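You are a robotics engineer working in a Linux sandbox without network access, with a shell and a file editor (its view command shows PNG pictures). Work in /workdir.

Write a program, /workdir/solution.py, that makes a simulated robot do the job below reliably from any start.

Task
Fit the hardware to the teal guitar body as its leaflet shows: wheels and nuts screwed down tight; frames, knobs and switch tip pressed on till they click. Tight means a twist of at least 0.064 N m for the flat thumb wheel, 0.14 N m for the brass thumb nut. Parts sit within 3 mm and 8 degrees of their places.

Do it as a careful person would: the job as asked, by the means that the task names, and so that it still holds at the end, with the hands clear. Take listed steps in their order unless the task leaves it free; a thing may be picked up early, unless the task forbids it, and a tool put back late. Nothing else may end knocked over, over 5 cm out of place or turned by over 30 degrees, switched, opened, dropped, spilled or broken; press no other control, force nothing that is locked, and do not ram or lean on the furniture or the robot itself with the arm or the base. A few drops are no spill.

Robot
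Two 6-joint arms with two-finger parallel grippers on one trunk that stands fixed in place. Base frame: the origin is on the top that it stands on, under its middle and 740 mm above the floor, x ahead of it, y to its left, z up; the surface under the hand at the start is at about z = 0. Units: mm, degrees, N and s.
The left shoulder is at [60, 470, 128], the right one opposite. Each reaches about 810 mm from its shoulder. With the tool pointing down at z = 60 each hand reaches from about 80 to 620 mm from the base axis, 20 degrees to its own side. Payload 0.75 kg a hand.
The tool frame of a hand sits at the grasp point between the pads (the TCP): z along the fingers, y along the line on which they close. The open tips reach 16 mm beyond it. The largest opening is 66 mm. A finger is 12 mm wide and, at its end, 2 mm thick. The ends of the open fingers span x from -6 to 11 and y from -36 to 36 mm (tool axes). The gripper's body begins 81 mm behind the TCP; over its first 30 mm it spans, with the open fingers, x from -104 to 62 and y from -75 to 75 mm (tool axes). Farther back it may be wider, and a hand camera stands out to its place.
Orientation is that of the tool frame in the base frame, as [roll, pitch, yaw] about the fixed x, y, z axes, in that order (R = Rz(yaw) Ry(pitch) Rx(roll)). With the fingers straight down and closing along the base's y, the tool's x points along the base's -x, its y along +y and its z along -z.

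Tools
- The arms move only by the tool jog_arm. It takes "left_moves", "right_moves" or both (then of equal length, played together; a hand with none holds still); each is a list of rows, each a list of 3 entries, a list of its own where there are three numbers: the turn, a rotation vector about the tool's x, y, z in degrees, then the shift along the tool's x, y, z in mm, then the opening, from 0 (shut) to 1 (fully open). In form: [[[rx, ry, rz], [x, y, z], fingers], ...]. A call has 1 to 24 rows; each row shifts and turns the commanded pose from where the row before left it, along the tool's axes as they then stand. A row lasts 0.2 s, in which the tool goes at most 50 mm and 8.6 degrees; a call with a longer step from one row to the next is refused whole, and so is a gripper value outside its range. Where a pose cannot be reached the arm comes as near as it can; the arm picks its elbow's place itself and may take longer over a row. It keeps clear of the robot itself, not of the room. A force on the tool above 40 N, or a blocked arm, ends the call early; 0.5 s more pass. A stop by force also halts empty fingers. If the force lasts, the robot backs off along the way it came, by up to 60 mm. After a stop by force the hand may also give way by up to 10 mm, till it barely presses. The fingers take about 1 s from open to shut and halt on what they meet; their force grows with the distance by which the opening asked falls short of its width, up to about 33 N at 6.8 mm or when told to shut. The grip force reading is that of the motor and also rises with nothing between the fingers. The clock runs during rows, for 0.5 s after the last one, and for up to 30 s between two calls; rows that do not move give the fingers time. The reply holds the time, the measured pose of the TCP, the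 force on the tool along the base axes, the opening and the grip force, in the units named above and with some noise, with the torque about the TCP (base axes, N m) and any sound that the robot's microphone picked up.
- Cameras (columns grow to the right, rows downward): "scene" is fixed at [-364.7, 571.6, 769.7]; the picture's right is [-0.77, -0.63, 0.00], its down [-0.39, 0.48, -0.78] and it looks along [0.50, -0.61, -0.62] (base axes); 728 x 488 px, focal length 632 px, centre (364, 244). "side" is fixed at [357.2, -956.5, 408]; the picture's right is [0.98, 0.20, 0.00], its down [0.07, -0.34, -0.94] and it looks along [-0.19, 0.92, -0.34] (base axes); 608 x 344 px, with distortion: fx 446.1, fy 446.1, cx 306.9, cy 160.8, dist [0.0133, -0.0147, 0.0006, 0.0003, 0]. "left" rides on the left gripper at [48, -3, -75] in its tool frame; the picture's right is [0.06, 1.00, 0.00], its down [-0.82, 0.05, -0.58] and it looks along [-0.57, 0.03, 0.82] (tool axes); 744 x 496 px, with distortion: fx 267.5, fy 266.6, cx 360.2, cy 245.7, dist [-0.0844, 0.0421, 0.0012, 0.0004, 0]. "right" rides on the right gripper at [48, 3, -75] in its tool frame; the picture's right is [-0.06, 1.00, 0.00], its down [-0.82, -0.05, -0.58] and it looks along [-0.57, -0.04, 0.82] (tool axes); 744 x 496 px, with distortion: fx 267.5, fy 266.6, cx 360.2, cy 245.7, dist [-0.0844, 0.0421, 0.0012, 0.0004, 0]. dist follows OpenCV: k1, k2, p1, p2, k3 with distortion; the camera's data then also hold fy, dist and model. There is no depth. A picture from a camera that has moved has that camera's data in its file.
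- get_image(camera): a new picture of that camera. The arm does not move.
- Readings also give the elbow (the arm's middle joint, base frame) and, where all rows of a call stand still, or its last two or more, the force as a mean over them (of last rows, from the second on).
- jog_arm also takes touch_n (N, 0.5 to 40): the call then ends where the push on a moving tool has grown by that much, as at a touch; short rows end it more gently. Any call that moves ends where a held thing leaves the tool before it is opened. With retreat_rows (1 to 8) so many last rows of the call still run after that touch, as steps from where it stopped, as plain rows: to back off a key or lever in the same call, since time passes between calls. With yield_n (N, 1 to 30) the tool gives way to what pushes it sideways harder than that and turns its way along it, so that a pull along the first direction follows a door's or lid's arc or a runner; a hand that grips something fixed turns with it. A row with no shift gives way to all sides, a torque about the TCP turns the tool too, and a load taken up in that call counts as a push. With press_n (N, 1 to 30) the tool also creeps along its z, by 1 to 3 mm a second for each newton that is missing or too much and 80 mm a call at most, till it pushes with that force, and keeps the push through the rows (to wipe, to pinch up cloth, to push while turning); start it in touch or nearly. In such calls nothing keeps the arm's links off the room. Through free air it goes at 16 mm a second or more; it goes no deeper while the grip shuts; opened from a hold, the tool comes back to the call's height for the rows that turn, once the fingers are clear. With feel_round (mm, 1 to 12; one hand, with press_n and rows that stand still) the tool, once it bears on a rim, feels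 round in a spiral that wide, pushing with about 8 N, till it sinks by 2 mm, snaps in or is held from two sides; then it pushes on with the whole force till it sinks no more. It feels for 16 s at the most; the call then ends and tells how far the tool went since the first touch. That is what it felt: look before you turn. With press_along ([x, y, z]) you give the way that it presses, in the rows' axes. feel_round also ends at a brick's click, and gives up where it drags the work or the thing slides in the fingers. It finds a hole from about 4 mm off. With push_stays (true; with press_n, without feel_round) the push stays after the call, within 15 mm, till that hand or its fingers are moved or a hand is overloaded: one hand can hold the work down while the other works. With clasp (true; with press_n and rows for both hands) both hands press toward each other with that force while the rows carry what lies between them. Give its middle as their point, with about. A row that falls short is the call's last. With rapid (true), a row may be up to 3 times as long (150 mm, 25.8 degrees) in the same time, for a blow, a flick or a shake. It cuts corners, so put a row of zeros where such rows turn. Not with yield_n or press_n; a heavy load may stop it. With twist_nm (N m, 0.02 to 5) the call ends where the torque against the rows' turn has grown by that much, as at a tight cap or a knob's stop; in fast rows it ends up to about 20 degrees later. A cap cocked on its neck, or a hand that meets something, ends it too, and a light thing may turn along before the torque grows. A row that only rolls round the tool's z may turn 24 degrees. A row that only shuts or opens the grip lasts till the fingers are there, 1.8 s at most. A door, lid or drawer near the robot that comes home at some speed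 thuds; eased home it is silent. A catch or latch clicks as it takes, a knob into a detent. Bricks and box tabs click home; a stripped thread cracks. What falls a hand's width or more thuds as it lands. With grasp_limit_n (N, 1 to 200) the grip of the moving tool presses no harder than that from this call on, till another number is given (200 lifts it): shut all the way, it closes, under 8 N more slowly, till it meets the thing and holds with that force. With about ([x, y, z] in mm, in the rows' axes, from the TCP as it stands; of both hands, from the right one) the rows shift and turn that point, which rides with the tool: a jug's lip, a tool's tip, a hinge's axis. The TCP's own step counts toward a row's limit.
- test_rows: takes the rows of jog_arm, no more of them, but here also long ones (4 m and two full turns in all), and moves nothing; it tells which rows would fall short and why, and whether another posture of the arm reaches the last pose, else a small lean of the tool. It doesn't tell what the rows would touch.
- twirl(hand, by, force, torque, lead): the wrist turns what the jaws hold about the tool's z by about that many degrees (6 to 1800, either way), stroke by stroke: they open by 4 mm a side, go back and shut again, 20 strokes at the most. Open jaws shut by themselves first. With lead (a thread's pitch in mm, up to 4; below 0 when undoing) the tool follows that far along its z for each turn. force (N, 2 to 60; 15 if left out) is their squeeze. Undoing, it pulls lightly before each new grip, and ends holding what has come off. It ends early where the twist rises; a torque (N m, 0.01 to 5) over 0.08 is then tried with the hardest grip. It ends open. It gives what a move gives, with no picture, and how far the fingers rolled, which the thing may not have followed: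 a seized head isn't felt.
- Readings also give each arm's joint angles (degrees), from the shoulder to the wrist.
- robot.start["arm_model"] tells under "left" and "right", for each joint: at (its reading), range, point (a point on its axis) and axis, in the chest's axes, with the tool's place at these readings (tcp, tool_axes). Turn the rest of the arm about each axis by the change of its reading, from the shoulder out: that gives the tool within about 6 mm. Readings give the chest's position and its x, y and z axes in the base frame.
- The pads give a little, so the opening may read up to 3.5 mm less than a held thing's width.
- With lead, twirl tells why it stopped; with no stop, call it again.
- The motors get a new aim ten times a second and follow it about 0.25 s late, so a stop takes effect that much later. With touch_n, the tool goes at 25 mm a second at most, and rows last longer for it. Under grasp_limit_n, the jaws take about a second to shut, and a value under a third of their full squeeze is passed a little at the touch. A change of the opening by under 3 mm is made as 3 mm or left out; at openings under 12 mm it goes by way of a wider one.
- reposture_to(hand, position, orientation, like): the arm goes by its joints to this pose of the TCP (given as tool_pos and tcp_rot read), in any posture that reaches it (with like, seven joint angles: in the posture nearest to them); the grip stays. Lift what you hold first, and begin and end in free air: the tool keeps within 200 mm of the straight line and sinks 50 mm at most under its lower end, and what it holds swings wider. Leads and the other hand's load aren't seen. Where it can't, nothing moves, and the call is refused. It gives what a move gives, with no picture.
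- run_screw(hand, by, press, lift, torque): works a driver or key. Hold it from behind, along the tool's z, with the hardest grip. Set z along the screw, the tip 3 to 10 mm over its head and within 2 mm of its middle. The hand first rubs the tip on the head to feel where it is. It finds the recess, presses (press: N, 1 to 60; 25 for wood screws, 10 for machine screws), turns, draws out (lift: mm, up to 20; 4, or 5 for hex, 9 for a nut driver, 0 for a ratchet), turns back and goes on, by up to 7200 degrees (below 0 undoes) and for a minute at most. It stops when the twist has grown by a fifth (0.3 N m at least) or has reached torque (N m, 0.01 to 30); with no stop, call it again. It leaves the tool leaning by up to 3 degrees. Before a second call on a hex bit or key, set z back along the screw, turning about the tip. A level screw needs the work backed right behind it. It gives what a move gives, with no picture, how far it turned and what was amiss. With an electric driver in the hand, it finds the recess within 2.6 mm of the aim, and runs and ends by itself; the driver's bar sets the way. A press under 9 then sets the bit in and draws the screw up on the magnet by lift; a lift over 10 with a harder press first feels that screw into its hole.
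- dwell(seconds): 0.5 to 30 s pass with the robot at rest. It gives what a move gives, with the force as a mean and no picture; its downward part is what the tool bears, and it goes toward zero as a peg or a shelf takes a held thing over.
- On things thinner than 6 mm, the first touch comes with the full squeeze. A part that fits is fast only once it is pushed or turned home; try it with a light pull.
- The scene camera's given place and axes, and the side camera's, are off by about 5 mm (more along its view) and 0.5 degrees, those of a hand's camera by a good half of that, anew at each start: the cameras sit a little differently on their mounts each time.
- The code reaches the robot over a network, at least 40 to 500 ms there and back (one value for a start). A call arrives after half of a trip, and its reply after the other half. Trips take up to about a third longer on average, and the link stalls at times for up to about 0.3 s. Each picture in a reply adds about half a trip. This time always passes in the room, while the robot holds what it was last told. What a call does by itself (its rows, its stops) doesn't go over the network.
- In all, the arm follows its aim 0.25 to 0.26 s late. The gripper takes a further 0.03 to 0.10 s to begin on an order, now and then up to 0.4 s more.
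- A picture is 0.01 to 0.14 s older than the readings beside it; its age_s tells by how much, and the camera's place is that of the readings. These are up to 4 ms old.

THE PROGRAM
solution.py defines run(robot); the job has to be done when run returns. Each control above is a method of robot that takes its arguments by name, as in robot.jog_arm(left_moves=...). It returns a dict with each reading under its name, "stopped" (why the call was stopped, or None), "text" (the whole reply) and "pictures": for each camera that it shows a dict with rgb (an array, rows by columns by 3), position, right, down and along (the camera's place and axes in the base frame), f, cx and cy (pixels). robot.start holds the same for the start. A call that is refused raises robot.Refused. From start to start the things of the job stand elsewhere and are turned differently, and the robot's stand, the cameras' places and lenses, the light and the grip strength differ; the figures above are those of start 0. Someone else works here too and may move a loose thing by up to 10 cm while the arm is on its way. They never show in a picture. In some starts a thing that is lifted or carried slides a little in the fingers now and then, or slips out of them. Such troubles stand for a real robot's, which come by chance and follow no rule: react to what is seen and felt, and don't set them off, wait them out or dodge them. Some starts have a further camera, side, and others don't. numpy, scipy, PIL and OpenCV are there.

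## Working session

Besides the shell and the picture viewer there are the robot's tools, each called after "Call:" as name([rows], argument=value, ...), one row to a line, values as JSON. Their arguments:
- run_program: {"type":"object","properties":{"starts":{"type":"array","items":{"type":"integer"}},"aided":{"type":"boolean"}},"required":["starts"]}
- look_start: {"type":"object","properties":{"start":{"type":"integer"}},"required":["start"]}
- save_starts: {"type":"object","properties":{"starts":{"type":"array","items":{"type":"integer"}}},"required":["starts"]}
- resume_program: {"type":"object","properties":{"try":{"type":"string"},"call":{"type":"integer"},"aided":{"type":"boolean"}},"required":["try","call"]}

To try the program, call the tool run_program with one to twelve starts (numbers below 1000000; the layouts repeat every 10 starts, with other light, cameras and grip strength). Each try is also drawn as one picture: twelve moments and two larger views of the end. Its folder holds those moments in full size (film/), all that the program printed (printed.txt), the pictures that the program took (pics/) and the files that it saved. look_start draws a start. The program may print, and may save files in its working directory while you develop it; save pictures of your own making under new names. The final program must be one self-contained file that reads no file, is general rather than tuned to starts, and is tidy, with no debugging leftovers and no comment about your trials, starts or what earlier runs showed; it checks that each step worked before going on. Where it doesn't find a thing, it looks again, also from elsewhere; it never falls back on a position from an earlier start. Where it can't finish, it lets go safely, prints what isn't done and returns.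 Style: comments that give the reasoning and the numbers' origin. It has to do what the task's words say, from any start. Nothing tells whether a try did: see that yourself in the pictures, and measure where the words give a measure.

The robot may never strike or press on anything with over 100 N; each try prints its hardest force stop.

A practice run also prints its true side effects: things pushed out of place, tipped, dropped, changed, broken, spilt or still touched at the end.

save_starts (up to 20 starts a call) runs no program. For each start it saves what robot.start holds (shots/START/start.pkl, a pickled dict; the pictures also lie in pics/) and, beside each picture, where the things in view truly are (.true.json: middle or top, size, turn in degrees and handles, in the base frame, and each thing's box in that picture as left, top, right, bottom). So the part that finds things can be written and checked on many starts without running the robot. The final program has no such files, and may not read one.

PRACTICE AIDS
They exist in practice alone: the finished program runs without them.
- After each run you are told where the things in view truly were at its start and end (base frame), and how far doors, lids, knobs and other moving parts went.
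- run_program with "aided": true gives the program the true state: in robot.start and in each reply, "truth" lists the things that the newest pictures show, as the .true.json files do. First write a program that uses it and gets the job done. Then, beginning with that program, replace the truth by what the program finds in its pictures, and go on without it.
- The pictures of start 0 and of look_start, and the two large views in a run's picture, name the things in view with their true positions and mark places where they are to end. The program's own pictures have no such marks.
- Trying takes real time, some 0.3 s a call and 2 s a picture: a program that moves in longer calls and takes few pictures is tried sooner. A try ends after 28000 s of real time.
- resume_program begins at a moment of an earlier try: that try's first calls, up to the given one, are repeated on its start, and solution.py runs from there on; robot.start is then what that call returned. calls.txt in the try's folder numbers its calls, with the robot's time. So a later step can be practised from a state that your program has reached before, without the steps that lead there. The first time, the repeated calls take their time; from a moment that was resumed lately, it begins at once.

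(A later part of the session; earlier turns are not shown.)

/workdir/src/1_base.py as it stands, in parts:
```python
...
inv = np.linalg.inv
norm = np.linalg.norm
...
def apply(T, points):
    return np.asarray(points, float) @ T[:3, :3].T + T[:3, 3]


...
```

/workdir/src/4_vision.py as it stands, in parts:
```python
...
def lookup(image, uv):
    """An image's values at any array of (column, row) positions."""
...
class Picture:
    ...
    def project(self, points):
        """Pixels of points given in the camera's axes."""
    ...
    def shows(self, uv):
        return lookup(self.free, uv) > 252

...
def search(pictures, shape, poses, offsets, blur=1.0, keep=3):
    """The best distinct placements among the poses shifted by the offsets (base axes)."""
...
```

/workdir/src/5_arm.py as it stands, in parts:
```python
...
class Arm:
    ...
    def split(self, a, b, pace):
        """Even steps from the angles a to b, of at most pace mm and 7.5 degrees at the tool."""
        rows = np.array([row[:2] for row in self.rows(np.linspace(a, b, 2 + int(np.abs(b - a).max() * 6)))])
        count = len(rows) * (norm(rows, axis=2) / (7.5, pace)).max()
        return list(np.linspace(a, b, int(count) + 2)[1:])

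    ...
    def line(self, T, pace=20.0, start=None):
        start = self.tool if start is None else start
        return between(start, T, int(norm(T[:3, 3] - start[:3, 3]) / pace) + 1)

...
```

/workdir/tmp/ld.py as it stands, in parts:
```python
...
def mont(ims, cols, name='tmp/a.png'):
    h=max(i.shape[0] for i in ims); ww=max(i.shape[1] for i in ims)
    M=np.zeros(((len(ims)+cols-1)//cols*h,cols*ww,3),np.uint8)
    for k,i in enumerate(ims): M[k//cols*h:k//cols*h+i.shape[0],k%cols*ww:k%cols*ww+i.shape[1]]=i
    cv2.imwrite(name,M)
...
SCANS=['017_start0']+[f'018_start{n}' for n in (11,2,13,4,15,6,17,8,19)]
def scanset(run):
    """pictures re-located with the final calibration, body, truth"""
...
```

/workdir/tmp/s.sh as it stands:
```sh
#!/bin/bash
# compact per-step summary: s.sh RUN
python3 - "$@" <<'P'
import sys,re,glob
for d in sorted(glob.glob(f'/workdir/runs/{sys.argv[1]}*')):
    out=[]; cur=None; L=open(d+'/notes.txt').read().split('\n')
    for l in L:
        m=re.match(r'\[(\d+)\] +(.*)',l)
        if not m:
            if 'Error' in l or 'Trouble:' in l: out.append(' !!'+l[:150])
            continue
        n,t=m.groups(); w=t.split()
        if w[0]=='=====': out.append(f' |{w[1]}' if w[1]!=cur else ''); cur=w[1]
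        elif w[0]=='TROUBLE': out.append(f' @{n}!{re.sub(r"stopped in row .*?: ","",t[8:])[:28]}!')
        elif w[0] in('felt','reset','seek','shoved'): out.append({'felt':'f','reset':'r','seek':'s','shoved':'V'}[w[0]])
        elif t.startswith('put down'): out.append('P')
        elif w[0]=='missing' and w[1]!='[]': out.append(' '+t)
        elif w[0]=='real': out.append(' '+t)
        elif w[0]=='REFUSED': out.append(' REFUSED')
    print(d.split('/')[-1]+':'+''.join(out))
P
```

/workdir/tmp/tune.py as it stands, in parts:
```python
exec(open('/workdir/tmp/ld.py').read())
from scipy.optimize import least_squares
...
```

Call:
run_program(starts=[64,71,72,73,75,76,77,78], aided=true)

```text
start 64: the program ran to its end; ended at 1517 s after 1006 calls; force stops 0; side effects: none; picture: runs/025_start64/film.png
truly, at the start (base frame, mm): silver pickup middle [112.0, 203.0, 17.0], turned 78.0 degrees; black pickup middle [263.0, 373.0, 17.0], turned -59.0 degrees; silver bridge middle [294.0, -290.0, 7.0], turned -63.0 degrees; black tailpiece middle [551.0, -361.0, 6.0], turned 5.0 degrees; black switch ring middle [479.0, 267.0, 16.0], turned -116.0 degrees; white pickguard middle [524.0, 362.0, 16.0], turned -116.0 degrees; cream pickup frame middle [354.0, 309.0, 5.0], turned 6.0 degrees; cream pickup frame middle [218.0, 280.0, 5.0], turned 65.0 degrees; flat thumb wheel middle [381.0, -333.0, 15.0], turned -91.0 degrees; brass thumb nut middle [206.0, -387.0, 6.0], turned 111.0 degrees; flat thumb wheel middle [436.0, -333.0, 15.0], turned -91.0 degrees; brass thumb nut middle [437.0, -433.0, 12.0], turned 139.0 degrees; gold guitar knob middle [118.0, -204.0, 8.0], turned 89.0 degrees; gold guitar knob middle [45.0, -307.0, 8.0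], turned 28.0 degrees; black guitar knob middle [311.0, -416.0, 8.0], turned 12.0 degrees; black guitar knob middle [152.0, -317.0, 8.0], turned 23.0 degrees
truly, at the end (base frame, mm): silver pickup middle [339.0, 27.0, 41.0], turned -91.0 degrees; black pickup middle [339.0, -59.0, 41.0], turned 91.0 degrees; silver bridge middle [338.0, -105.0, 59.0], turned -90.0 degrees; black tailpiece middle [338.0, -154.0, 51.0], turned 89.0 degrees; black switch ring middle [430.0, 97.0, 44.0], turned 139.0 degrees; white pickguard middle [266.0, 41.0, 54.0], turned -93.0 degrees; cream pickup frame middle [339.0, -59.0, 47.0], turned -88.0 degrees; cream pickup frame middle [340.0, 27.0, 47.0], turned 89.0 degrees; flat thumb wheel middle [376.0, -106.0, 49.0], turned -58.0 degrees; brass thumb nut middle [379.0, -154.0, 63.0], turned 105.0 degrees; flat thumb wheel middle [302.0, -105.0, 49.0], turned -52.0 degrees; brass thumb nut middle [297.0, -153.0, 63.0], turned 110.0 degrees; gold guitar knob middle [249.0, -48.0, 52.0], turned 178.0 degrees; gold guitar knob middle [229.0, -94.0, 52.0], turned 44.0 degrees; black guitar knob middle [231.0, -143.0, 52.0], turned 56.0 degrees; black guitar knob middle [255.0, -189.0, 52.0], turned -110.0 degrees

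start 71: the program ran to its end; ended at 1862 s after 1137 calls; force stops 0; side effects: none; picture: runs/025_start71/film.png
truly, at the start (base frame, mm): silver pickup middle [317.0, 229.0, 17.0], turned -28.0 degrees; black pickup middle [203.0, 268.0, 17.0], turned -9.0 degrees; silver bridge middle [135.0, -20.0, 7.0], turned 168.0 degrees; black tailpiece middle [255.0, -274.0, 6.0], turned -74.0 degrees; black switch ring middle [450.0, 240.0, 16.0], turned -90.0 degrees; white pickguard middle [448.0, 345.0, 16.0], turned -90.0 degrees; cream pickup frame middle [558.0, 315.0, 5.0], turned 170.0 degrees; cream pickup frame middle [293.0, 336.0, 5.0], turned -142.0 degrees; flat thumb wheel middle [355.0, -311.0, 15.0], turned -92.0 degrees; brass thumb nut middle [544.0, -246.0, 6.0], turned -36.0 degrees; flat thumb wheel middle [410.0, -313.0, 15.0], turned -92.0 degrees; brass thumb nut middle [72.0, -254.0, 6.0], turned 99.0 degrees; gold guitar knob middle [604.0, -350.0, 8.0], turned -155.0 degrees; gold guitar knob middle [47.0, -192.0, 8.0], turned -124.0 degrees; black guitar knob middle [133.0, -267.0, 8.0], turned -155.0 degrees; black guitar knob middle [521.0, -364.0, 8.0], turned -93.0 degrees
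truly, at the end (base frame, mm): silver pickup middle [340.0, 28.0, 41.0], turned 90.0 degrees; black pickup middle [339.0, -58.0, 41.0], turned -90.0 degrees; silver bridge middle [339.0, -105.0, 59.0], turned -90.0 degrees; black tailpiece middle [339.0, -153.0, 51.0], turned 90.0 degrees; black switch ring middle [429.0, 97.0, 44.0], turned -44.0 degrees; white pickguard middle [264.0, 42.0, 51.0], turned -91.0 degrees; cream pickup frame middle [339.0, -58.0, 47.0], turned -90.0 degrees; cream pickup frame middle [340.0, 28.0, 47.0], turned -90.0 degrees; flat thumb wheel middle [376.0, -105.0, 49.0], turned -65.0 degrees; brass thumb nut middle [380.0, -153.0, 63.0], turned 110.0 degrees; flat thumb wheel middle [302.0, -104.0, 49.0], turned -52.0 degrees; brass thumb nut middle [298.0, -152.0, 63.0], turned 137.0 degrees; gold guitar knob middle [249.0, -48.0, 52.0], turned 100.0 degrees; gold guitar knob middle [229.0, -94.0, 52.0], turned -48.0 degrees; black guitar knob middle [256.0, -188.0, 52.0], turned -125.0 degrees; black guitar knob middle [232.0, -143.0, 52.0], turned -32.0 degrees

start 72: the program ran to its end; ended at 1329 s after 984 calls; force stops 0; side effects: none; picture: runs/025_start72/film.png
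truly, at the start (base frame, mm): silver pickup middle [120.0, 267.0, 17.0], turned -97.0 degrees; black pickup middle [390.0, 264.0, 17.0], turned 2.0 degrees; silver bridge middle [71.0, -316.0, 7.0], turned -71.0 degrees; black tailpiece middle [250.0, -329.0, 6.0], turned -86.0 degrees; black switch ring middle [496.0, 251.0, 16.0], turned -88.0 degrees; white pickguard middle [489.0, 356.0, 16.0], turned -88.0 degrees; cream pickup frame middle [109.0, -3.0, 5.0], turned -113.0 degrees; cream pickup frame middle [276.0, 237.0, 5.0], turned -67.0 degrees; flat thumb wheel middle [365.0, -305.0, 15.0], turned -90.0 degrees; brass thumb nut middle [328.0, -373.0, 6.0], turned 16.0 degrees; flat thumb wheel middle [420.0, -305.0, 15.0], turned -90.0 degrees; brass thumb nut middle [180.0, -263.0, 6.0], turned -74.0 degrees; gold guitar knob middle [521.0, -454.0, 8.0], turned 127.0 degrees; gold guitar knob middle [136.0, -186.0, 8.0], turned -154.0 degrees; black guitar knob middle [545.0, -348.0, 8.0], turned 35.0 degrees; black guitar knob middle [183.0, -383.0, 8.0], turned 148.0 degrees
truly, at the end (base frame, mm): silver pickup middle [339.0, 27.0, 41.0], turned -90.0 degrees; black pickup middle [339.0, -59.0, 41.0], turned -92.0 degrees; silver bridge middle [339.0, -105.0, 59.0], turned -90.0 degrees; black tailpiece middle [339.0, -153.0, 51.0], turned -90.0 degrees; black switch ring middle [429.0, 97.0, 44.0], turned -42.0 degrees; white pickguard middle [264.0, 41.0, 51.0], turned -91.0 degrees; cream pickup frame middle [339.0, -59.0, 47.0], turned 87.0 degrees; cream pickup frame middle [339.0, 27.0, 47.0], turned -90.0 degrees; flat thumb wheel middle [376.0, -105.0, 49.0], turned -68.0 degrees; brass thumb nut middle [379.0, -153.0, 63.0], turned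 53.0 degrees; flat thumb wheel middle [302.0, -104.0, 49.0], turned -51.0 degrees; brass thumb nut middle [297.0, -152.0, 63.0], turned -92.0 degrees; gold guitar knob middle [249.0, -48.0, 52.0], turned -174.0 degrees; gold guitar knob middle [229.0, -94.0, 52.0], turned 147.0 degrees; black guitar knob middle [231.0, -143.0, 52.0], turned 5.0 degrees; black guitar knob middle [255.0, -188.0, 52.0], turned 178.0 degrees

start 73: the program ran to its end; ended at 1376 s after 1010 calls; force stops 0; side effects: none; picture: runs/025_start73/film.png
truly, at the start (base frame, mm): silver pickup middle [136.0, 221.0, 17.0], turned -84.0 degrees; black pickup middle [259.0, 302.0, 17.0], turned -7.0 degrees; silver bridge middle [537.0, -322.0, 7.0], turned -69.0 degrees; black tailpiece middle [242.0, -353.0, 6.0], turned -96.0 degrees; black switch ring middle [435.0, 235.0, 16.0], turned -93.0 degrees; white pickguard middle [438.0, 340.0, 16.0], turned -93.0 degrees; cream pickup frame middle [345.0, 242.0, 5.0], turned -91.0 degrees; cream pickup frame middle [566.0, 279.0, 5.0], turned 84.0 degrees; flat thumb wheel middle [365.0, -305.0, 15.0], turned -90.0 degrees; brass thumb nut middle [283.0, -399.0, 6.0], turned 103.0 degrees; flat thumb wheel middle [420.0, -305.0, 15.0], turned -90.0 degrees; brass thumb nut middle [231.0, -453.0, 6.0], turned 74.0 degrees; gold guitar knob middle [133.0, -142.0, 8.0], turned 61.0 degrees; gold guitar knob middle [291.0, -302.0, 8.0], turned -88.0 degrees; black guitar knob middle [9.0, -281.0, 8.0], turned -73.0 degrees; black guitar knob middle [36.0, -175.0, 8.0], turned -143.0 degrees
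truly, at the end (base frame, mm): silver pickup middle [339.0, 28.0, 41.0], turned -90.0 degrees; black pickup middle [339.0, -58.0, 41.0], turned -89.0 degrees; silver bridge middle [340.0, -105.0, 59.0], turned -90.0 degrees; black tailpiece middle [339.0, -152.0, 51.0], turned -90.0 degrees; black switch ring middle [430.0, 97.0, 44.0], turned -48.0 degrees; white pickguard middle [265.0, 42.0, 51.0], turned -90.0 degrees; cream pickup frame middle [340.0, 28.0, 47.0], turned -90.0 degrees; cream pickup frame middle [340.0, -58.0, 47.0], turned 92.0 degrees; flat thumb wheel middle [377.0, -104.0, 49.0], turned -71.0 degrees; brass thumb nut middle [299.0, -152.0, 63.0], turned 129.0 degrees; flat thumb wheel middle [303.0, -104.0, 49.0], turned -56.0 degrees; brass thumb nut middle [381.0, -152.0, 63.0], turned 96.0 degrees; gold guitar knob middle [230.0, -94.0, 52.0], turned 76.0 degrees; gold guitar knob middle [250.0, -48.0, 52.0], turned -73.0 degrees; black guitar knob middle [257.0, -188.0, 52.0], turned 131.0 degrees; black guitar knob middle [233.0, -143.0, 52.0], turned -38.0 degrees

start 75: the program ran to its end; ended at 393 s after 286 calls; force stops 0; side effects: none; picture: runs/025_start75/film.png
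truly, at the start (base frame, mm): silver pickup middle [330.0, 239.0, 17.0], turned -125.0 degrees; black pickup middle [316.0, 393.0, 17.0], turned -52.0 degrees; silver bridge middle [131.0, -138.0, 7.0], turned 157.0 degrees; black tailpiece middle [515.0, -398.0, 6.0], turned 144.0 degrees; black switch ring middle [438.0, 228.0, 16.0], turned -88.0 degrees; white pickguard middle [433.0, 333.0, 16.0], turned -88.0 degrees; cream pickup frame middle [585.0, 360.0, 5.0], turned -134.0 degrees; cream pickup frame middle [147.0, 273.0, 5.0], turned 6.0 degrees; flat thumb wheel middle [365.0, -305.0, 15.0], turned -90.0 degrees; brass thumb nut middle [333.0, -441.0, 10.0], turned 66.0 degrees; flat thumb wheel middle [420.0, -305.0, 15.0], turned -90.0 degrees; brass thumb nut middle [523.0, -179.0, 6.0], turned -91.0 degrees; gold guitar knob middle [221.0, -373.0, 8.0], turned 99.0 degrees; gold guitar knob middle [154.0, -292.0, 8.0], turned 107.0 degrees; black guitar knob middle [213.0, -268.0, 8.0], turned -172.0 degrees; black guitar knob middle [261.0, -317.0, 8.0], turned 140.0 degrees
truly, at the end (base frame, mm): silver pickup middle [340.0, 29.0, 41.0], turned -90.0 degrees; black pickup middle [340.0, -58.0, 41.0], turned 91.0 degrees; silver bridge middle [131.0, -138.0, 7.0], turned 157.0 degrees; black tailpiece middle [515.0, -398.0, 6.0], turned 144.0 degrees; black switch ring middle [438.0, 228.0, 16.0], turned -88.0 degrees; white pickguard middle [433.0, 333.0, 16.0], turned -88.0 degrees; cream pickup frame middle [666.0, 384.0, 5.0], turned -131.0 degrees; cream pickup frame middle [340.0, 28.0, 47.0], turned 91.0 degrees; flat thumb wheel middle [365.0, -305.0, 15.0], turned -90.0 degrees; brass thumb nut middle [333.0, -441.0, 10.0],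 turned 66.0 degrees; flat thumb wheel middle [420.0, -305.0, 15.0], turned -90.0 degrees; brass thumb nut middle [523.0, -179.0, 6.0], turned -91.0 degrees; gold guitar knob middle [221.0, -373.0, 8.0], turned 99.0 degrees; gold guitar knob middle [154.0, -292.0, 8.0], turned 107.0 degrees; black guitar knob middle [213.0, -268.0, 8.0], turned -172.0 degrees; black guitar knob middle [261.0, -317.0, 8.0], turned 140.0 degrees
Stopped at the pickup frame: it lies where no hand can take it.
Not fitted: pickup frame, thumb wheel, thumb wheel, tailpiece, bridge, thumb nut, thumb nut, switch ring, pickguard, switch tip, black knob, black knob, gold knob, gold knob

start 76: the program ran to its end; ended at 1309 s after 964 calls; force stops 0; side effects: none; picture: runs/025_start76/film.png
truly, at the start (base frame, mm): silver pickup middle [227.0, 370.0, 17.0], turned 91.0 degrees; black pickup middle [566.0, 330.0, 17.0], turned 13.0 degrees; silver bridge middle [89.0, -123.0, 7.0], turned 156.0 degrees; black tailpiece middle [322.0, -268.0, 6.0], turned -101.0 degrees; black switch ring middle [367.0, 238.0, 16.0], turned -116.0 degrees; white pickguard middle [411.0, 333.0, 16.0], turned -116.0 degrees; cream pickup frame middle [113.0, 111.0, 5.0], turned -130.0 degrees; cream pickup frame middle [69.0, 235.0, 5.0], turned -50.0 degrees; flat thumb wheel middle [362.0, -347.0, 15.0], turned -82.0 degrees; brass thumb nut middle [516.0, -291.0, 6.0], turned -20.0 degrees; flat thumb wheel middle [416.0, -339.0, 15.0], turned -82.0 degrees; brass thumb nut middle [557.0, -419.0, 6.0], turned -85.0 degrees; gold guitar knob middle [155.0, -223.0, 8.0], turned -96.0 degrees; gold guitar knob middle [285.0, -445.0, 8.0], turned -165.0 degrees; black guitar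 knob middle [27.0, -316.0, 8.0], turned 139.0 degrees; black guitar knob middle [267.0, -354.0, 8.0], turned -40.0 degrees
truly, at the end (base frame, mm): silver pickup middle [340.0, 28.0, 41.0], turned 91.0 degrees; black pickup middle [339.0, -58.0, 41.0], turned 90.0 degrees; silver bridge middle [339.0, -105.0, 59.0], turned 90.0 degrees; black tailpiece middle [339.0, -153.0, 51.0], turned -90.0 degrees; black switch ring middle [429.0, 98.0, 44.0], turned -40.0 degrees; white pickguard middle [264.0, 43.0, 51.0], turned -90.0 degrees; cream pickup frame middle [340.0, -58.0, 47.0], turned 90.0 degrees; cream pickup frame middle [340.0, 28.0, 47.0], turned 92.0 degrees; flat thumb wheel middle [377.0, -104.0, 49.0], turned -68.0 degrees; brass thumb nut middle [381.0, -152.0, 63.0], turned 96.0 degrees; flat thumb wheel middle [303.0, -104.0, 49.0], turned -39.0 degrees; brass thumb nut middle [299.0, -152.0, 63.0], turned -91.0 degrees; gold guitar knob middle [250.0, -48.0, 52.0], turned -96.0 degrees; gold guitar knob middle [230.0, -94.0, 52.0], turned -60.0 degrees; black guitar knob middle [257.0, -188.0, 52.0], turned -133.0 degrees; black guitar knob middle [233.0, -143.0, 52.0], turned -11.0 degrees

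start 77: the program ran to its end; ended at 251 s after 214 calls; force stops 0; side effects: none; picture: runs/025_start77/film.png
truly, at the start (base frame, mm): silver pickup middle [244.0, 285.0, 17.0], turned -107.0 degrees; black pickup middle [29.0, 142.0, 17.0], turned -146.0 degrees; silver bridge middle [254.0, -284.0, 7.0], turned -100.0 degrees; black tailpiece middle [256.0, -332.0, 6.0], turned -89.0 degrees; black switch ring middle [454.0, 262.0, 16.0], turned -96.0 degrees; white pickguard middle [463.0, 366.0, 16.0], turned -96.0 degrees; cream pickup frame middle [352.0, 229.0, 5.0], turned -86.0 degrees; cream pickup frame middle [336.0, 322.0, 5.0], turned -174.0 degrees; flat thumb wheel middle [377.0, -333.0, 15.0], turned -80.0 degrees; brass thumb nut middle [72.0, -223.0, 6.0], turned 127.0 degrees; flat thumb wheel middle [431.0, -324.0, 15.0], turned -80.0 degrees; brass thumb nut middle [423.0, -447.0, 12.0], turned -120.0 degrees; gold guitar knob middle [546.0, -351.0, 8.0], turned -14.0 degrees; gold guitar knob middle [268.0, -444.0, 8.0], turned -33.0 degrees; black guitar knob middle [151.0, -120.0, 8.0], turned 11.0 degrees; black guitar knob middle [188.0, -380.0, 8.0], turned -100.0 degrees
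truly, at the end (base frame, mm): silver pickup middle [339.0, 29.0, 41.0], turned -90.0 degrees; black pickup middle [-10.0, 200.0, 17.0], turned -145.0 degrees; silver bridge middle [254.0, -284.0, 7.0], turned -100.0 degrees; black tailpiece middle [256.0, -332.0, 6.0], turned -89.0 degrees; black switch ring middle [454.0, 262.0, 16.0], turned -96.0 degrees; white pickguard middle [463.0, 366.0, 16.0], turned -96.0 degrees; cream pickup frame middle [352.0, 229.0, 5.0], turned -86.0 degrees; cream pickup frame middle [336.0, 322.0, 5.0], turned -174.0 degrees; flat thumb wheel middle [377.0, -333.0, 15.0], turned -80.0 degrees; brass thumb nut middle [72.0, -223.0, 6.0], turned 127.0 degrees; flat thumb wheel middle [431.0, -324.0, 15.0], turned -80.0 degrees; brass thumb nut middle [423.0, -447.0, 12.0], turned -120.0 degrees; gold guitar knob middle [546.0, -351.0, 8.0], turned -14.0 degrees; gold guitar knob middle [268.0, -444.0, 8.0], turned -33.0 degrees; black guitar knob middle [151.0, -120.0, 8.0], turned 11.0 degrees; black guitar knob middle [188.0, -380.0, 8.0], turned -100.0 degrees
Stopped at the black pickup: it lies where no hand can take it.
Not fitted: black pickup, pickup frame, pickup frame, thumb wheel, thumb wheel, tailpiece, bridge, thumb nut, thumb nut, switch ring, pickguard, switch tip, black knob, black knob, gold knob, gold knob

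start 78: the program ran to its end; ended at 1544 s after 974 calls; force stops 0; side effects: none; picture: runs/025_start78/film.png
truly, at the start (base frame, mm): silver pickup middle [96.0, 89.0, 17.0], turned -127.0 degrees; black pickup middle [95.0, 297.0, 17.0], turned -166.0 degrees; silver bridge middle [249.0, -443.0, 7.0], turned 172.0 degrees; black tailpiece middle [247.0, -293.0, 6.0], turned 143.0 degrees; black switch ring middle [516.0, 269.0, 16.0], turned -63.0 degrees; white pickguard middle [467.0, 361.0, 16.0], turned -63.0 degrees; cream pickup frame middle [262.0, 274.0, 5.0], turned -91.0 degrees; cream pickup frame middle [375.0, 326.0, 5.0], turned 6.0 degrees; flat thumb wheel middle [332.0, -317.0, 15.0], turned -87.0 degrees; brass thumb nut middle [518.0, -317.0, 6.0], turned 167.0 degrees; flat thumb wheel middle [386.0, -314.0, 15.0], turned -87.0 degrees; brass thumb nut middle [383.0, -448.0, 12.0], turned -165.0 degrees; gold guitar knob middle [27.0, -160.0, 8.0], turned 134.0 degrees; gold guitar knob middle [124.0, -153.0, 8.0], turned -51.0 degrees; black guitar knob middle [172.0, -267.0, 8.0], turned -52.0 degrees; black guitar knob middle [63.0, -291.0, 8.0], turned 115.0 degrees
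truly, at the end (base frame, mm): silver pickup middle [338.0, 27.0, 41.0], turned 90.0 degrees; black pickup middle [338.0, -60.0, 41.0], turned 91.0 degrees; silver bridge middle [337.0, -106.0, 59.0], turned 90.0 degrees; black tailpiece middle [336.0, -154.0, 51.0], turned 89.0 degrees; black switch ring middle [429.0, 96.0, 44.0], turned 114.0 degrees; white pickguard middle [264.0, 42.0, 51.0], turned -91.0 degrees; cream pickup frame middle [339.0, 26.0, 47.0], turned -91.0 degrees; cream pickup frame middle [338.0, -60.0, 47.0], turned -89.0 degrees; flat thumb wheel middle [300.0, -105.0, 49.0], turned -51.0 degrees; brass thumb nut middle [296.0, -153.0, 63.0], turned -162.0 degrees; flat thumb wheel middle [374.0, -106.0, 49.0], turned -68.0 degrees; brass thumb nut middle [378.0, -154.0, 63.0], turned -153.0 degrees; gold guitar knob middle [228.0, -94.0, 52.0], turned 103.0 degrees; gold guitar knob middle [248.0, -49.0, 52.0], turned 67.0 degrees; black guitar knob middle [230.0, -143.0, 52.0], turned -53.0 degrees; black guitar knob middle [254.0, -189.0, 52.0], turned 173.0 degrees
```

```bash
cd /workdir; tmp/s.sh 025; grep -n "===== 11" -A28 runs/025_start64/notes.txt | cut -c1-190
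```

```text
025_start64: |0 |1 |2 |3 |4 |5 |6 |7 |8ss |9 |10 |11f |12f @812!it did not go onto its place!f |13 |14 |15 |16ss real 1109 cpu 114
025_start71: |0 |1 |2 |3 |4 |5 |6 |7Vs |8P |9P |10 |11f |12Pf @904!it did not go onto its place!P @921!the grip does not suit the p!f @948!it did not go onto its place! |13 |14s |15 |16sf real 1291 cpu 143
025_start72: |0 |1 |2s |3 |4 |5 |6 |7 |8 |9 |10f |11 |12P |13 |14 |15 |16 real 1019 cpu 112
025_start73: |0 |1 |2 |3 |4 |5 |6 |7s |8 |9 @604!the held thing left the tool!s |10f |11 |12r @815!the arm cannot get there!P @830!the grip does not suit the p! |13f |14 |15 |16 real 1062 cpu 122
025_start75: |0 |1 |2 |3s @247!it lies where no hand can ta!s @266!it lies where no hand can ta!s @285!it lies where no hand can ta! real 396 cpu 76
025_start76: |0 |1 |2 |3 |4 |5 |6 |7Vs |8 |9P |10 |11 |12P |13f |14 |15 |16 real 1025 cpu 117
025_start77: |0 |1s @179!it lies where no hand can ta!s @196!it lies where no hand can ta!s @213!it lies where no hand can ta! real 335 cpu 68
025_start78: |0 |1Vs |2 |3s |4 |5 |6 |7 |8 |9 |10 |11 |12Vs |13 |14 |15 |16 real 1095 cpu 113
354:[757] ===== 11 pickguard  
355-[758] plan pickguard left 0.3 (527.8 359.4 13.3|-0.2 0.1 -26.3) tool (526.5 356.7 27.5|-0.1 -0.2 -116.3) fit 
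356-[760] spot (2.69 1.01 -3.28|-0.32 -0.14 0.11) z 9.6 1.05 154 T[524.0, 362.0] yaw -116.0 tilt 0 z [14.0, 17.0]
357-[762] spot (0.07 -0.21 0.53|0.17 -0.09 -0.01) z 10.3 1.05 154 T[524.0, 362.0] yaw -116.0 tilt 0 z [14.0, 17.0]
358-[765] at grip [0.64 0.28 0.75]
359-[766] shut 35.9 [0.95 0.03 0.25]
360-[769] in hand (-1.15 0.43 -0.45|-0.26 0.13 0.65) 0.92 134 w 35.9
361-[769]   body (0.59 1.41 -0.19|-0.19 -0.06 0.02) 0.88 296
362-[771] in hand (-1.16 0.44 -0.51|-0.39 0.21 0.64) 0.95 266 w 35.9
363-[771]   body (-0.09 0.38 0.51|0.04 0.05 -0.01) 0.87 277
364-[773] in hand (-1.17 0.43 -0.54|-0.46 0.26 0.64) 0.96 399 w 35.9
365-[773]   body (-0.07 -0.21 -0.12|0.01 -0.01 -0.01) 0.87 262
366-[774] hover [ 0.26 -0.24  3.62]
367-[775]     lower 7.0 [ 1.11  0.25 -0.01] [ 1.2 -2.4 11.2]
368-[777]     lower 7.0 [ 1.   -0.34 -0.39] [ 1.17 -4.43  9.99]
369-[778]   <  press_n=5 feel_round=3 press_along=[0.01 0.   1.  ] the left went: [0.3, -1.6, -2.6] | row 10: sank [cmd=meas]
370-[778] felt [ 1.28 -1.53 -2.89] [-1.4   0.04  7.43]
371-[780]     lower 7.0 [-0.33  0.07 -2.67] [ 1.33 -2.86  9.39]
372-[780] lowered [ 0.96 -1.46 -2.67] of 5.8 T[266.0, 41.0] yaw -93.0 tilt 5 z [48.0, 60.0]
373-[784]   body (0.30 0.00 -0.13|-0.15 -0.00 0.02) 0.88 334
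374-[784] inspect (1.54 0.13 2.95|4.56 1.04 -2.22) 1.05 153 T[266.0, 41.0] yaw -93.0 tilt 5 z [48.0, 60.0]
375-[784] ===== 12 switch tip  
376-[785] plan switch tip right 9.0 (365.5 -413.8 12.3|90.0 -0.0 -45.6) tool (350.4 -428.6 21.6|0.0 40.0 -135.6) fit 
377-[789] spot (-1.12 0.17 1.50|-0.05 -3.87 -0.00) z 5.9 1.01 41 
378-[791] spot (0.18 0.43 0.01|-0.03 -1.95 -0.00) z 5.4 0.86 41 
379-[795] at grip [0.64 0.82 0.24]
380-[796] shut 11.5 [1.38 0.84 0.37]
381-[800] in hand (2.01 -0.05 1.25|0.00 -0.47 0.02) 0.78 23 w 11.3
382-[800]   body (-1.87 0.53 -0.80|-0.01 0.24 0.33) 0.85 163
```

```bash
cd /workdir && tail -n 42 runs/025_start75/notes.txt | grep -v " rack " | cut -c1-190; echo; tail -n 36 runs/025_start77/notes.txt | grep -v " rack " | cut -c1-190; grep -h "^pull\| pull " runs/025*/notes.txt | cut -c1-70 | head -70
```

```text
[212]   body (0.22 0.10 0.04|0.02 0.01 -0.03) 0.89 150
[212]   pickup (-0.93 -0.29 -0.04|-0.08 -0.02 0.25) 0.83
[216] hover [ 0.37 -2.24  5.23]
[217]     lower 7.0 [-0.87 -0.23 -1.61] [ 0.5 -1.3  2.4]
[218]     lower 7.0 [-0.47 -0.01 -8.62] [-0.2  0.2  1.4]
[219]     lower 7.0 [  0.68  -0.21 -14.33] [-0.4 -0.6  2. ]
[221]     lower 7.0 [ -0.09  -0.21 -14.64] [-0.27  0.28  8.47]
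[221] lowered [  0.13  -0.43 -14.64] of 15.3 T[340.0, 28.0] yaw 91.0 tilt 0 z [43.0, 52.0]
[222] push 12 [-0.14  0.14 -0.11] [-0.79  0.51 12.87] 46.1 []
[223] push 16 [-0.22  0.14 -0.21] [ 0.81 -2.37 17.62] 46.1 []
[224]   <  heard: snap
[224] push 20 [-0.23 -0.25 -1.11] [-0.19 -0.77 19.31] 46.1 ['snap']
[227] ===== 3 pickup frame  
[228] plan pickup frame left 3.6 (586.8 351.5 -0.5|0.1 -0.4 45.8) tool (581.7 356.3 18.3|-0.4 19.9 135.7) fit 
[231] spot (13.73 -2.63 0.55|0.03 0.03 2.53) z -0.2 0.19 331 T[652.0, 380.0] yaw -131.0 tilt 0 z [0.0, 9.0]
[247]    cand pickup frame (667.8 373.9 -0.3|0.3 0.0 48.6) 0.94 0.07 0.4 4
[247]    cand pickup frame (665.3 375.9 -0.2|0.3 0.1 48.7) 0.83 0.12 4.6 4
[247]    cand pickup frame (669.5 372.4 -0.2|0.2 -0.0 48.6) 0.84 0.08 4.6 4
[247] seek pickup frame ['(667.8 373.9 -0.3|0.3 0.0 48.6)'] T[666.0, 384.0] yaw -131.0 tilt 0 z [0.0, 9.0] T[340.0, 28.0] yaw 91.0 tilt 0 z [42.0, 51.0]
[247] TROUBLE it lies where no hand can take it
[249] ===== 3 pickup frame  
[266]    cand pickup frame (669.0 372.1 -0.4|0.1 0.2 48.5) 0.99 0.09 1.6 4
[266]    cand pickup frame (673.3 368.4 -0.1|-0.0 0.2 48.4) 0.87 0.08 2.8 4
[266]    cand pickup frame (667.7 373.0 -0.6|0.1 0.2 48.5) 0.93 0.09 2.8 4
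[266] seek pickup frame ['(669.0 372.1 -0.4|0.1 0.2 48.5)'] T[666.0, 384.0] yaw -131.0 tilt 0 z [0.0, 9.0] T[340.0, 28.0] yaw 91.0 tilt 0 z [42.0, 51.0]
[266] TROUBLE it lies where no hand can take it
[268] ===== 3 pickup frame  
[285]    cand pickup frame (669.0 372.2 -0.6|0.1 0.2 48.4) 0.99 0.12 1.7 4
[285]    cand pickup frame (667.6 373.1 -0.7|0.2 0.2 48.4) 0.93 0.11 2.8 4
[285]    cand pickup frame (672.8 369.1 -0.0|0.0 0.2 48.5) 0.75 0.11 2.8 4
[285] seek pickup frame ['(669.0 372.2 -0.6|0.1 0.2 48.4)'] T[666.0, 384.0] yaw -131.0 tilt 0 z [0.0, 9.0] T[340.0, 28.0] yaw 91.0 tilt 0 z [42.0, 51.0]
[285] TROUBLE it lies where no hand can take it
[286] real 396 cpu 76

[152]     lower 7.0 [  0.3   -0.31 -12.22] [-0.3 -1.3  1.5]
[153]     lower 7.0 [  0.29  -0.29 -17.22] [-0.2 -0.4  4.7]
[155]     lower 7.0 [  0.19  -0.12 -17.72] [ 0.11 -0.5   7.62]
[155] lowered [  0.23  -0.62 -17.72] of 17.7 T[340.0, 27.0] yaw -90.0 tilt 0 z [24.0, 58.0]
[159]   body (0.22 0.20 -0.11|0.14 -0.02 0.02) 0.93 203
[159] inspect (0.81 0.19 -0.86|0.12 -0.09 0.01) 1.23 290 T[339.0, 29.0] yaw -90.0 tilt 0 z [24.0, 58.0]
[159] ===== 1 black pickup  
[160] plan black pickup left 9.2 (29.1 142.5 -1.1|0.3 -0.2 34.2) tool (36.8 139.4 35.4|0.0 -55.0 159.2) shove (129.1 242.5 -1.1|0.3 -0.2 34.2)
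[163] spot (-0.00 -0.23 1.12|-0.32 0.11 0.72) z -0.0 0.29 283 T[-10.0, 200.0] yaw -145.0 tilt 0 z [0.0, 34.0]
[179]    cand black pickup (-11.5 199.9 -0.9|-0.5 -0.2 35.8) 1.04 0.0 0.4 4
[179]    cand black pickup (-5.7 191.7 -0.7|-0.3 -0.1 35.9) 0.73 0.0 0.4 4
[179] seek black pickup ['(-11.5 199.9 -0.9|-0.5 -0.2 35.8)'] T[339.0, 29.0] yaw -90.0 tilt 0 z [24.0, 58.0] T[-10.0, 200.0] yaw -145.0 tilt 0 z [0.0, 34.0]
[179] TROUBLE it lies where no hand can take it
[181] ===== 1 black pickup  
[196]    cand black pickup (-11.5 199.8 -0.7|-0.2 -0.2 35.8) 1.15 0.0 0.7 4
[196]    cand black pickup (-5.5 191.5 -0.6|-0.1 -0.3 35.7) 0.89 0.0 0.7 4
[196] seek black pickup ['(-11.5 199.8 -0.7|-0.2 -0.2 35.8)'] T[339.0, 29.0] yaw -90.0 tilt 0 z [24.0, 58.0] T[-10.0, 200.0] yaw -145.0 tilt 0 z [0.0, 34.0]
[196] TROUBLE it lies where no hand can take it
[198] ===== 1 black pickup  
[213]    cand black pickup (-11.4 199.8 -0.8|-0.2 -0.3 35.7) 1.15 0.0 0.7 4
[213]    cand black pickup (-5.5 191.5 -0.6|-0.1 -0.3 35.7) 0.87 0.0 0.7 4
[213] seek black pickup ['(-11.4 199.8 -0.8|-0.2 -0.3 35.7)'] T[339.0, 29.0] yaw -90.0 tilt 0 z [24.0, 58.0] T[-10.0, 200.0] yaw -145.0 tilt 0 z [0.0, 34.0]
[213] TROUBLE it lies where no hand can take it
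[214] real 335 cpu 68
[299] pull 4 [-0.09  0.04  0.11] [ -0.75   0.17 -12.15]
[370] pull 4 [-0.83 -0.58  0.07] [ -3.12  -3.31 -11.39]
[528] pull 4 [-0.1 -0.   0.2] [ -0.02   0.62 -12.03]
[643] pull 4 [-0.44 -0.83  0.19] [ -1.66  -1.82 -12.46]
[321] pull 4 [-0.19  0.2  -0.1 ] [-0.58 -0.83 -9.54]
[391] pull 4 [-0.11  0.1  -0.2 ] [ 3.6   3.22 -6.39]
[580] pull 4 [-0.12  0.18 -0.03] [ -1.4   -1.13 -13.69]
[717] pull 4 [-0.09  0.1  -0.1 ] [ 2.2   1.93 -9.67]
[310] pull 4 [-0.11 -0.    0.09] [  0.29   1.12 -11.87]
[382] pull 4 [-0.12 -0.12 -0.01] [ -1.7   -1.08 -12.38]
[531] pull 4 [-0.11  0.1   0.09] [ -0.4   -0.77 -13.86]
[638] pull 4 [-1.07 -0.57  0.05] [ -0.39  -0.22 -13.58]
[290] pull 4 [ 0.09 -0.2   0.1 ] [ -1.38  -1.94 -13.2 ]
[363] pull 4 [ 0.04 -0.15  0.28] [ -0.9   -1.71 -10.3 ]
[512] pull 4 [ 0.18 -0.18  0.21] [  0.72  -0.25 -11.52]
[646] pull 4 [-0.2  -0.32  0.2 ] [ -1.44  -2.46 -13.34]
[312] pull 4 [-0.09 -0.1   0.3 ] [ -0.81  -1.2  -11.43]
[369] pull 4 [-0.21 -0.24  0.28] [ -0.31  -0.65 -10.69]
[527] pull 4 [-0.08 -0.    0.3 ] [ -0.41  -0.01 -13.21]
[646] pull 4 [ 0.02 -0.    0.3 ] [ -2.3   -1.79 -13.16]
[337] pull 4 [-0.01 -0.02  0.2 ] [ -1.41  -2.88 -11.89]
[407] pull 4 [-0.26 -0.15  0.42] [ -5.38  -5.52 -14.03]
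[535] pull 4 [ 0.02 -0.01  0.2 ] [ 3.11  3.56 -9.24]
[653] pull 4 [-1.49 -0.94  0.43] [ -4.08  -4.72 -13.8 ]
```

```bash
cd /workdir && cat tmp/t16.py; for d in runs/02[2-5]*; do python3 - $d <<'E'
import sys,re
L=open(sys.argv[1]+'/notes.txt').read().split('\n')
for i,l in enumerate(L):
    m=re.match(r'\[(\d+)\] plan (.*?) (left|right) \S+ \((\S+) (\S+)',l)
    if m:
        for k in L[i+1:i+4]:
            s=re.search(r'spot .* T\[(\S+), (\S+)\]',k)
            if s:
                a=[float(x) for x in m.groups()[3:]];b=[float(x) for x in s.groups()]
                d=((a[0]-b[0])**2+(a[1]-b[1])**2)**.5
                if d>25 and 'tip' not in m.group(2): print(sys.argv[1][5:],m.group(1),m.group(2),a,b,round(d))
                break
E
done
```

```text
exec(open('tmp/d1.py').read().split("if __name__")[0])
def one(a):
    run,seed=a; rng=np.random.default_rng(seed); cv2.setNumThreads(1); b,arms=bench(run); s=run[4:]+f'/{seed}:'; t=time.time()
    jit=lambda T,d,y:shift(*T[:2,3]+rng.uniform(-d,d,2))@turn(2,rng.uniform(-y,y)*DEG)@shift(*-T[:2,3])@T
    for p in b.loose: p.pose=jit(p.pose,2.5,3)
    b.racks={k:jit(T,4,1.5) for k,T in b.racks.items()}
    for step in STEPS:
        for k in range(5):
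            way,part=min(((plan(arms,b,p,step),p) for p in b.loose if p.kind is step.kind),key=lambda o:o[0].cost)
            if not np.isfinite(way.cost):
                way=plan_shove(arms,b,part)
                if way is None: s+=f' STUCK {step.kind.name} '+fmt(part.pose); break
                s+=f' shove {step.kind.name} {way.cost:.0f}'
            if way.purpose=='fit': break
            if way.purpose=='regrip': s+=f' >{STEPS.index(step)}'
            part.pose=way.goal
        else: s+=' LOOP'
        b.loose.remove(part); b.done.append(step)
    return s
if __name__=='__main__':
    from multiprocessing import Pool
    print('\n'.join(Pool(2).map(one,[(r,i) for r in SCANS for i in range(int(sys.argv[1]))],1)))
022_start21 918 black knob [529.0, -360.2] [604.0, -350.0] 76
022_start25 162 black pickup [319.4, 389.1] [375.0, 427.0] 67
023_start32 472 bridge [71.9, -320.0] [120.0, -292.0] 56
023_start33 426 tailpiece [234.4, -356.7] [168.0, -321.0] 75
023_start39 869 gold knob [251.8, -292.2] [303.0, -266.0] 58
023_start41 132 silver pickup [320.8, 228.1] [375.0, 253.0] 60
023_start46 607 thumb nut [513.9, -298.0] [530.0, -353.0] 57
024_start33 180 black pickup [260.1, 296.8] [320.0, 355.0] 84
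025_start64 471 thumb nut [438.8, -433.7] [400.0, -398.0] 53
025_start72 201 pickup frame [278.6, 232.8] [300.0, 281.0] 53
025_start73 443 bridge [529.8, -328.3] [517.0, -371.0] 45
025_start75 228 pickup frame [586.8, 351.5] [652.0, 380.0] 71
025_start77 160 black pickup [29.1, 142.5] [-10.0, 200.0] 70
025_start78 261 pickup frame [376.7, 323.4] [328.0, 309.0] 51
```

View /workdir/runs/025_start75/film.png

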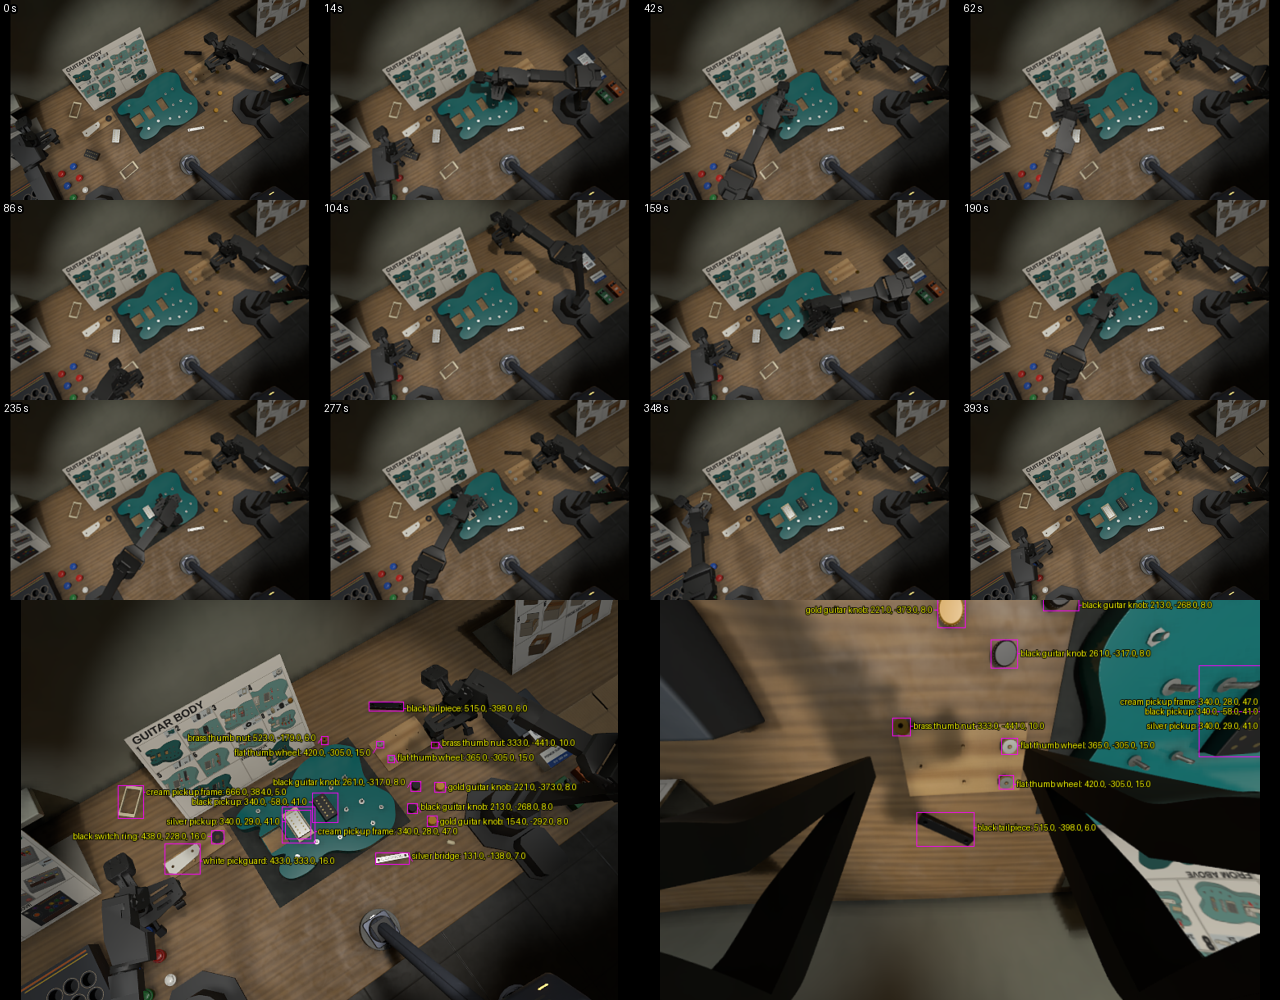

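```bash
cd /workdir && cat > tmp/t21.py <<'E'
exec(open('/workdir/tmp/ld.py').read())
# top-down plan (z=0) from the hand pictures of a scan, with a grid
def topdown(P,x0=-160,x1=860,y0=-700,y1=700,s=2.0):
    X,Y=np.meshgrid(np.arange(x1,x0,-s),np.arange(y1,y0,-s),indexing='ij'); pts=np.dstack([X,Y,0*X])
    best=np.full(X.shape,9e9); im=np.zeros(X.shape+(3,),np.float32)
    for p in P:
        seen=apply(inv(p.camera),pts); uv=p.project(seen); ok=(seen[...,2]>30)&p.shows(uv)&(norm(seen[...,:2],axis=2)<1.7*seen[...,2])
        d=norm(pts-p.camera[:3,3],axis=2); take=ok&(d<best); best[take]=d[take]; im[take]=lookup(p.lens['rgb'].astype(np.float32),uv)[take]
    im=(255*(im/255)**.6).astype(np.uint8)[:,:,::-1].copy()
    for x in (0,600,700,750,800): cv2.line(im,(0,int((x1-x)/s)),(im.shape[1],int((x1-x)/s)),(0,255,255),1); cv2.putText(im,str(x),(2,int((x1-x)/s)-2),0,.4,(0,255,255))
    for y in (-600,-500,500,600): cv2.line(im,(int((y1-y)/s),0),(int((y1-y)/s),im.shape[0]),(255,255,0),1)
    return im
if __name__=='__main__':
    ims=[]
    for run in [SCANS[int(i)] for i in sys.argv[1:]]:
        P,B,T,arms=scanset(run); ims.append(topdown([p for p in P if p.tag=='scan']))
    mont(ims,2)
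E
python3 tmp/t21.py 0 5 6 7
```

```text
(no output)
```

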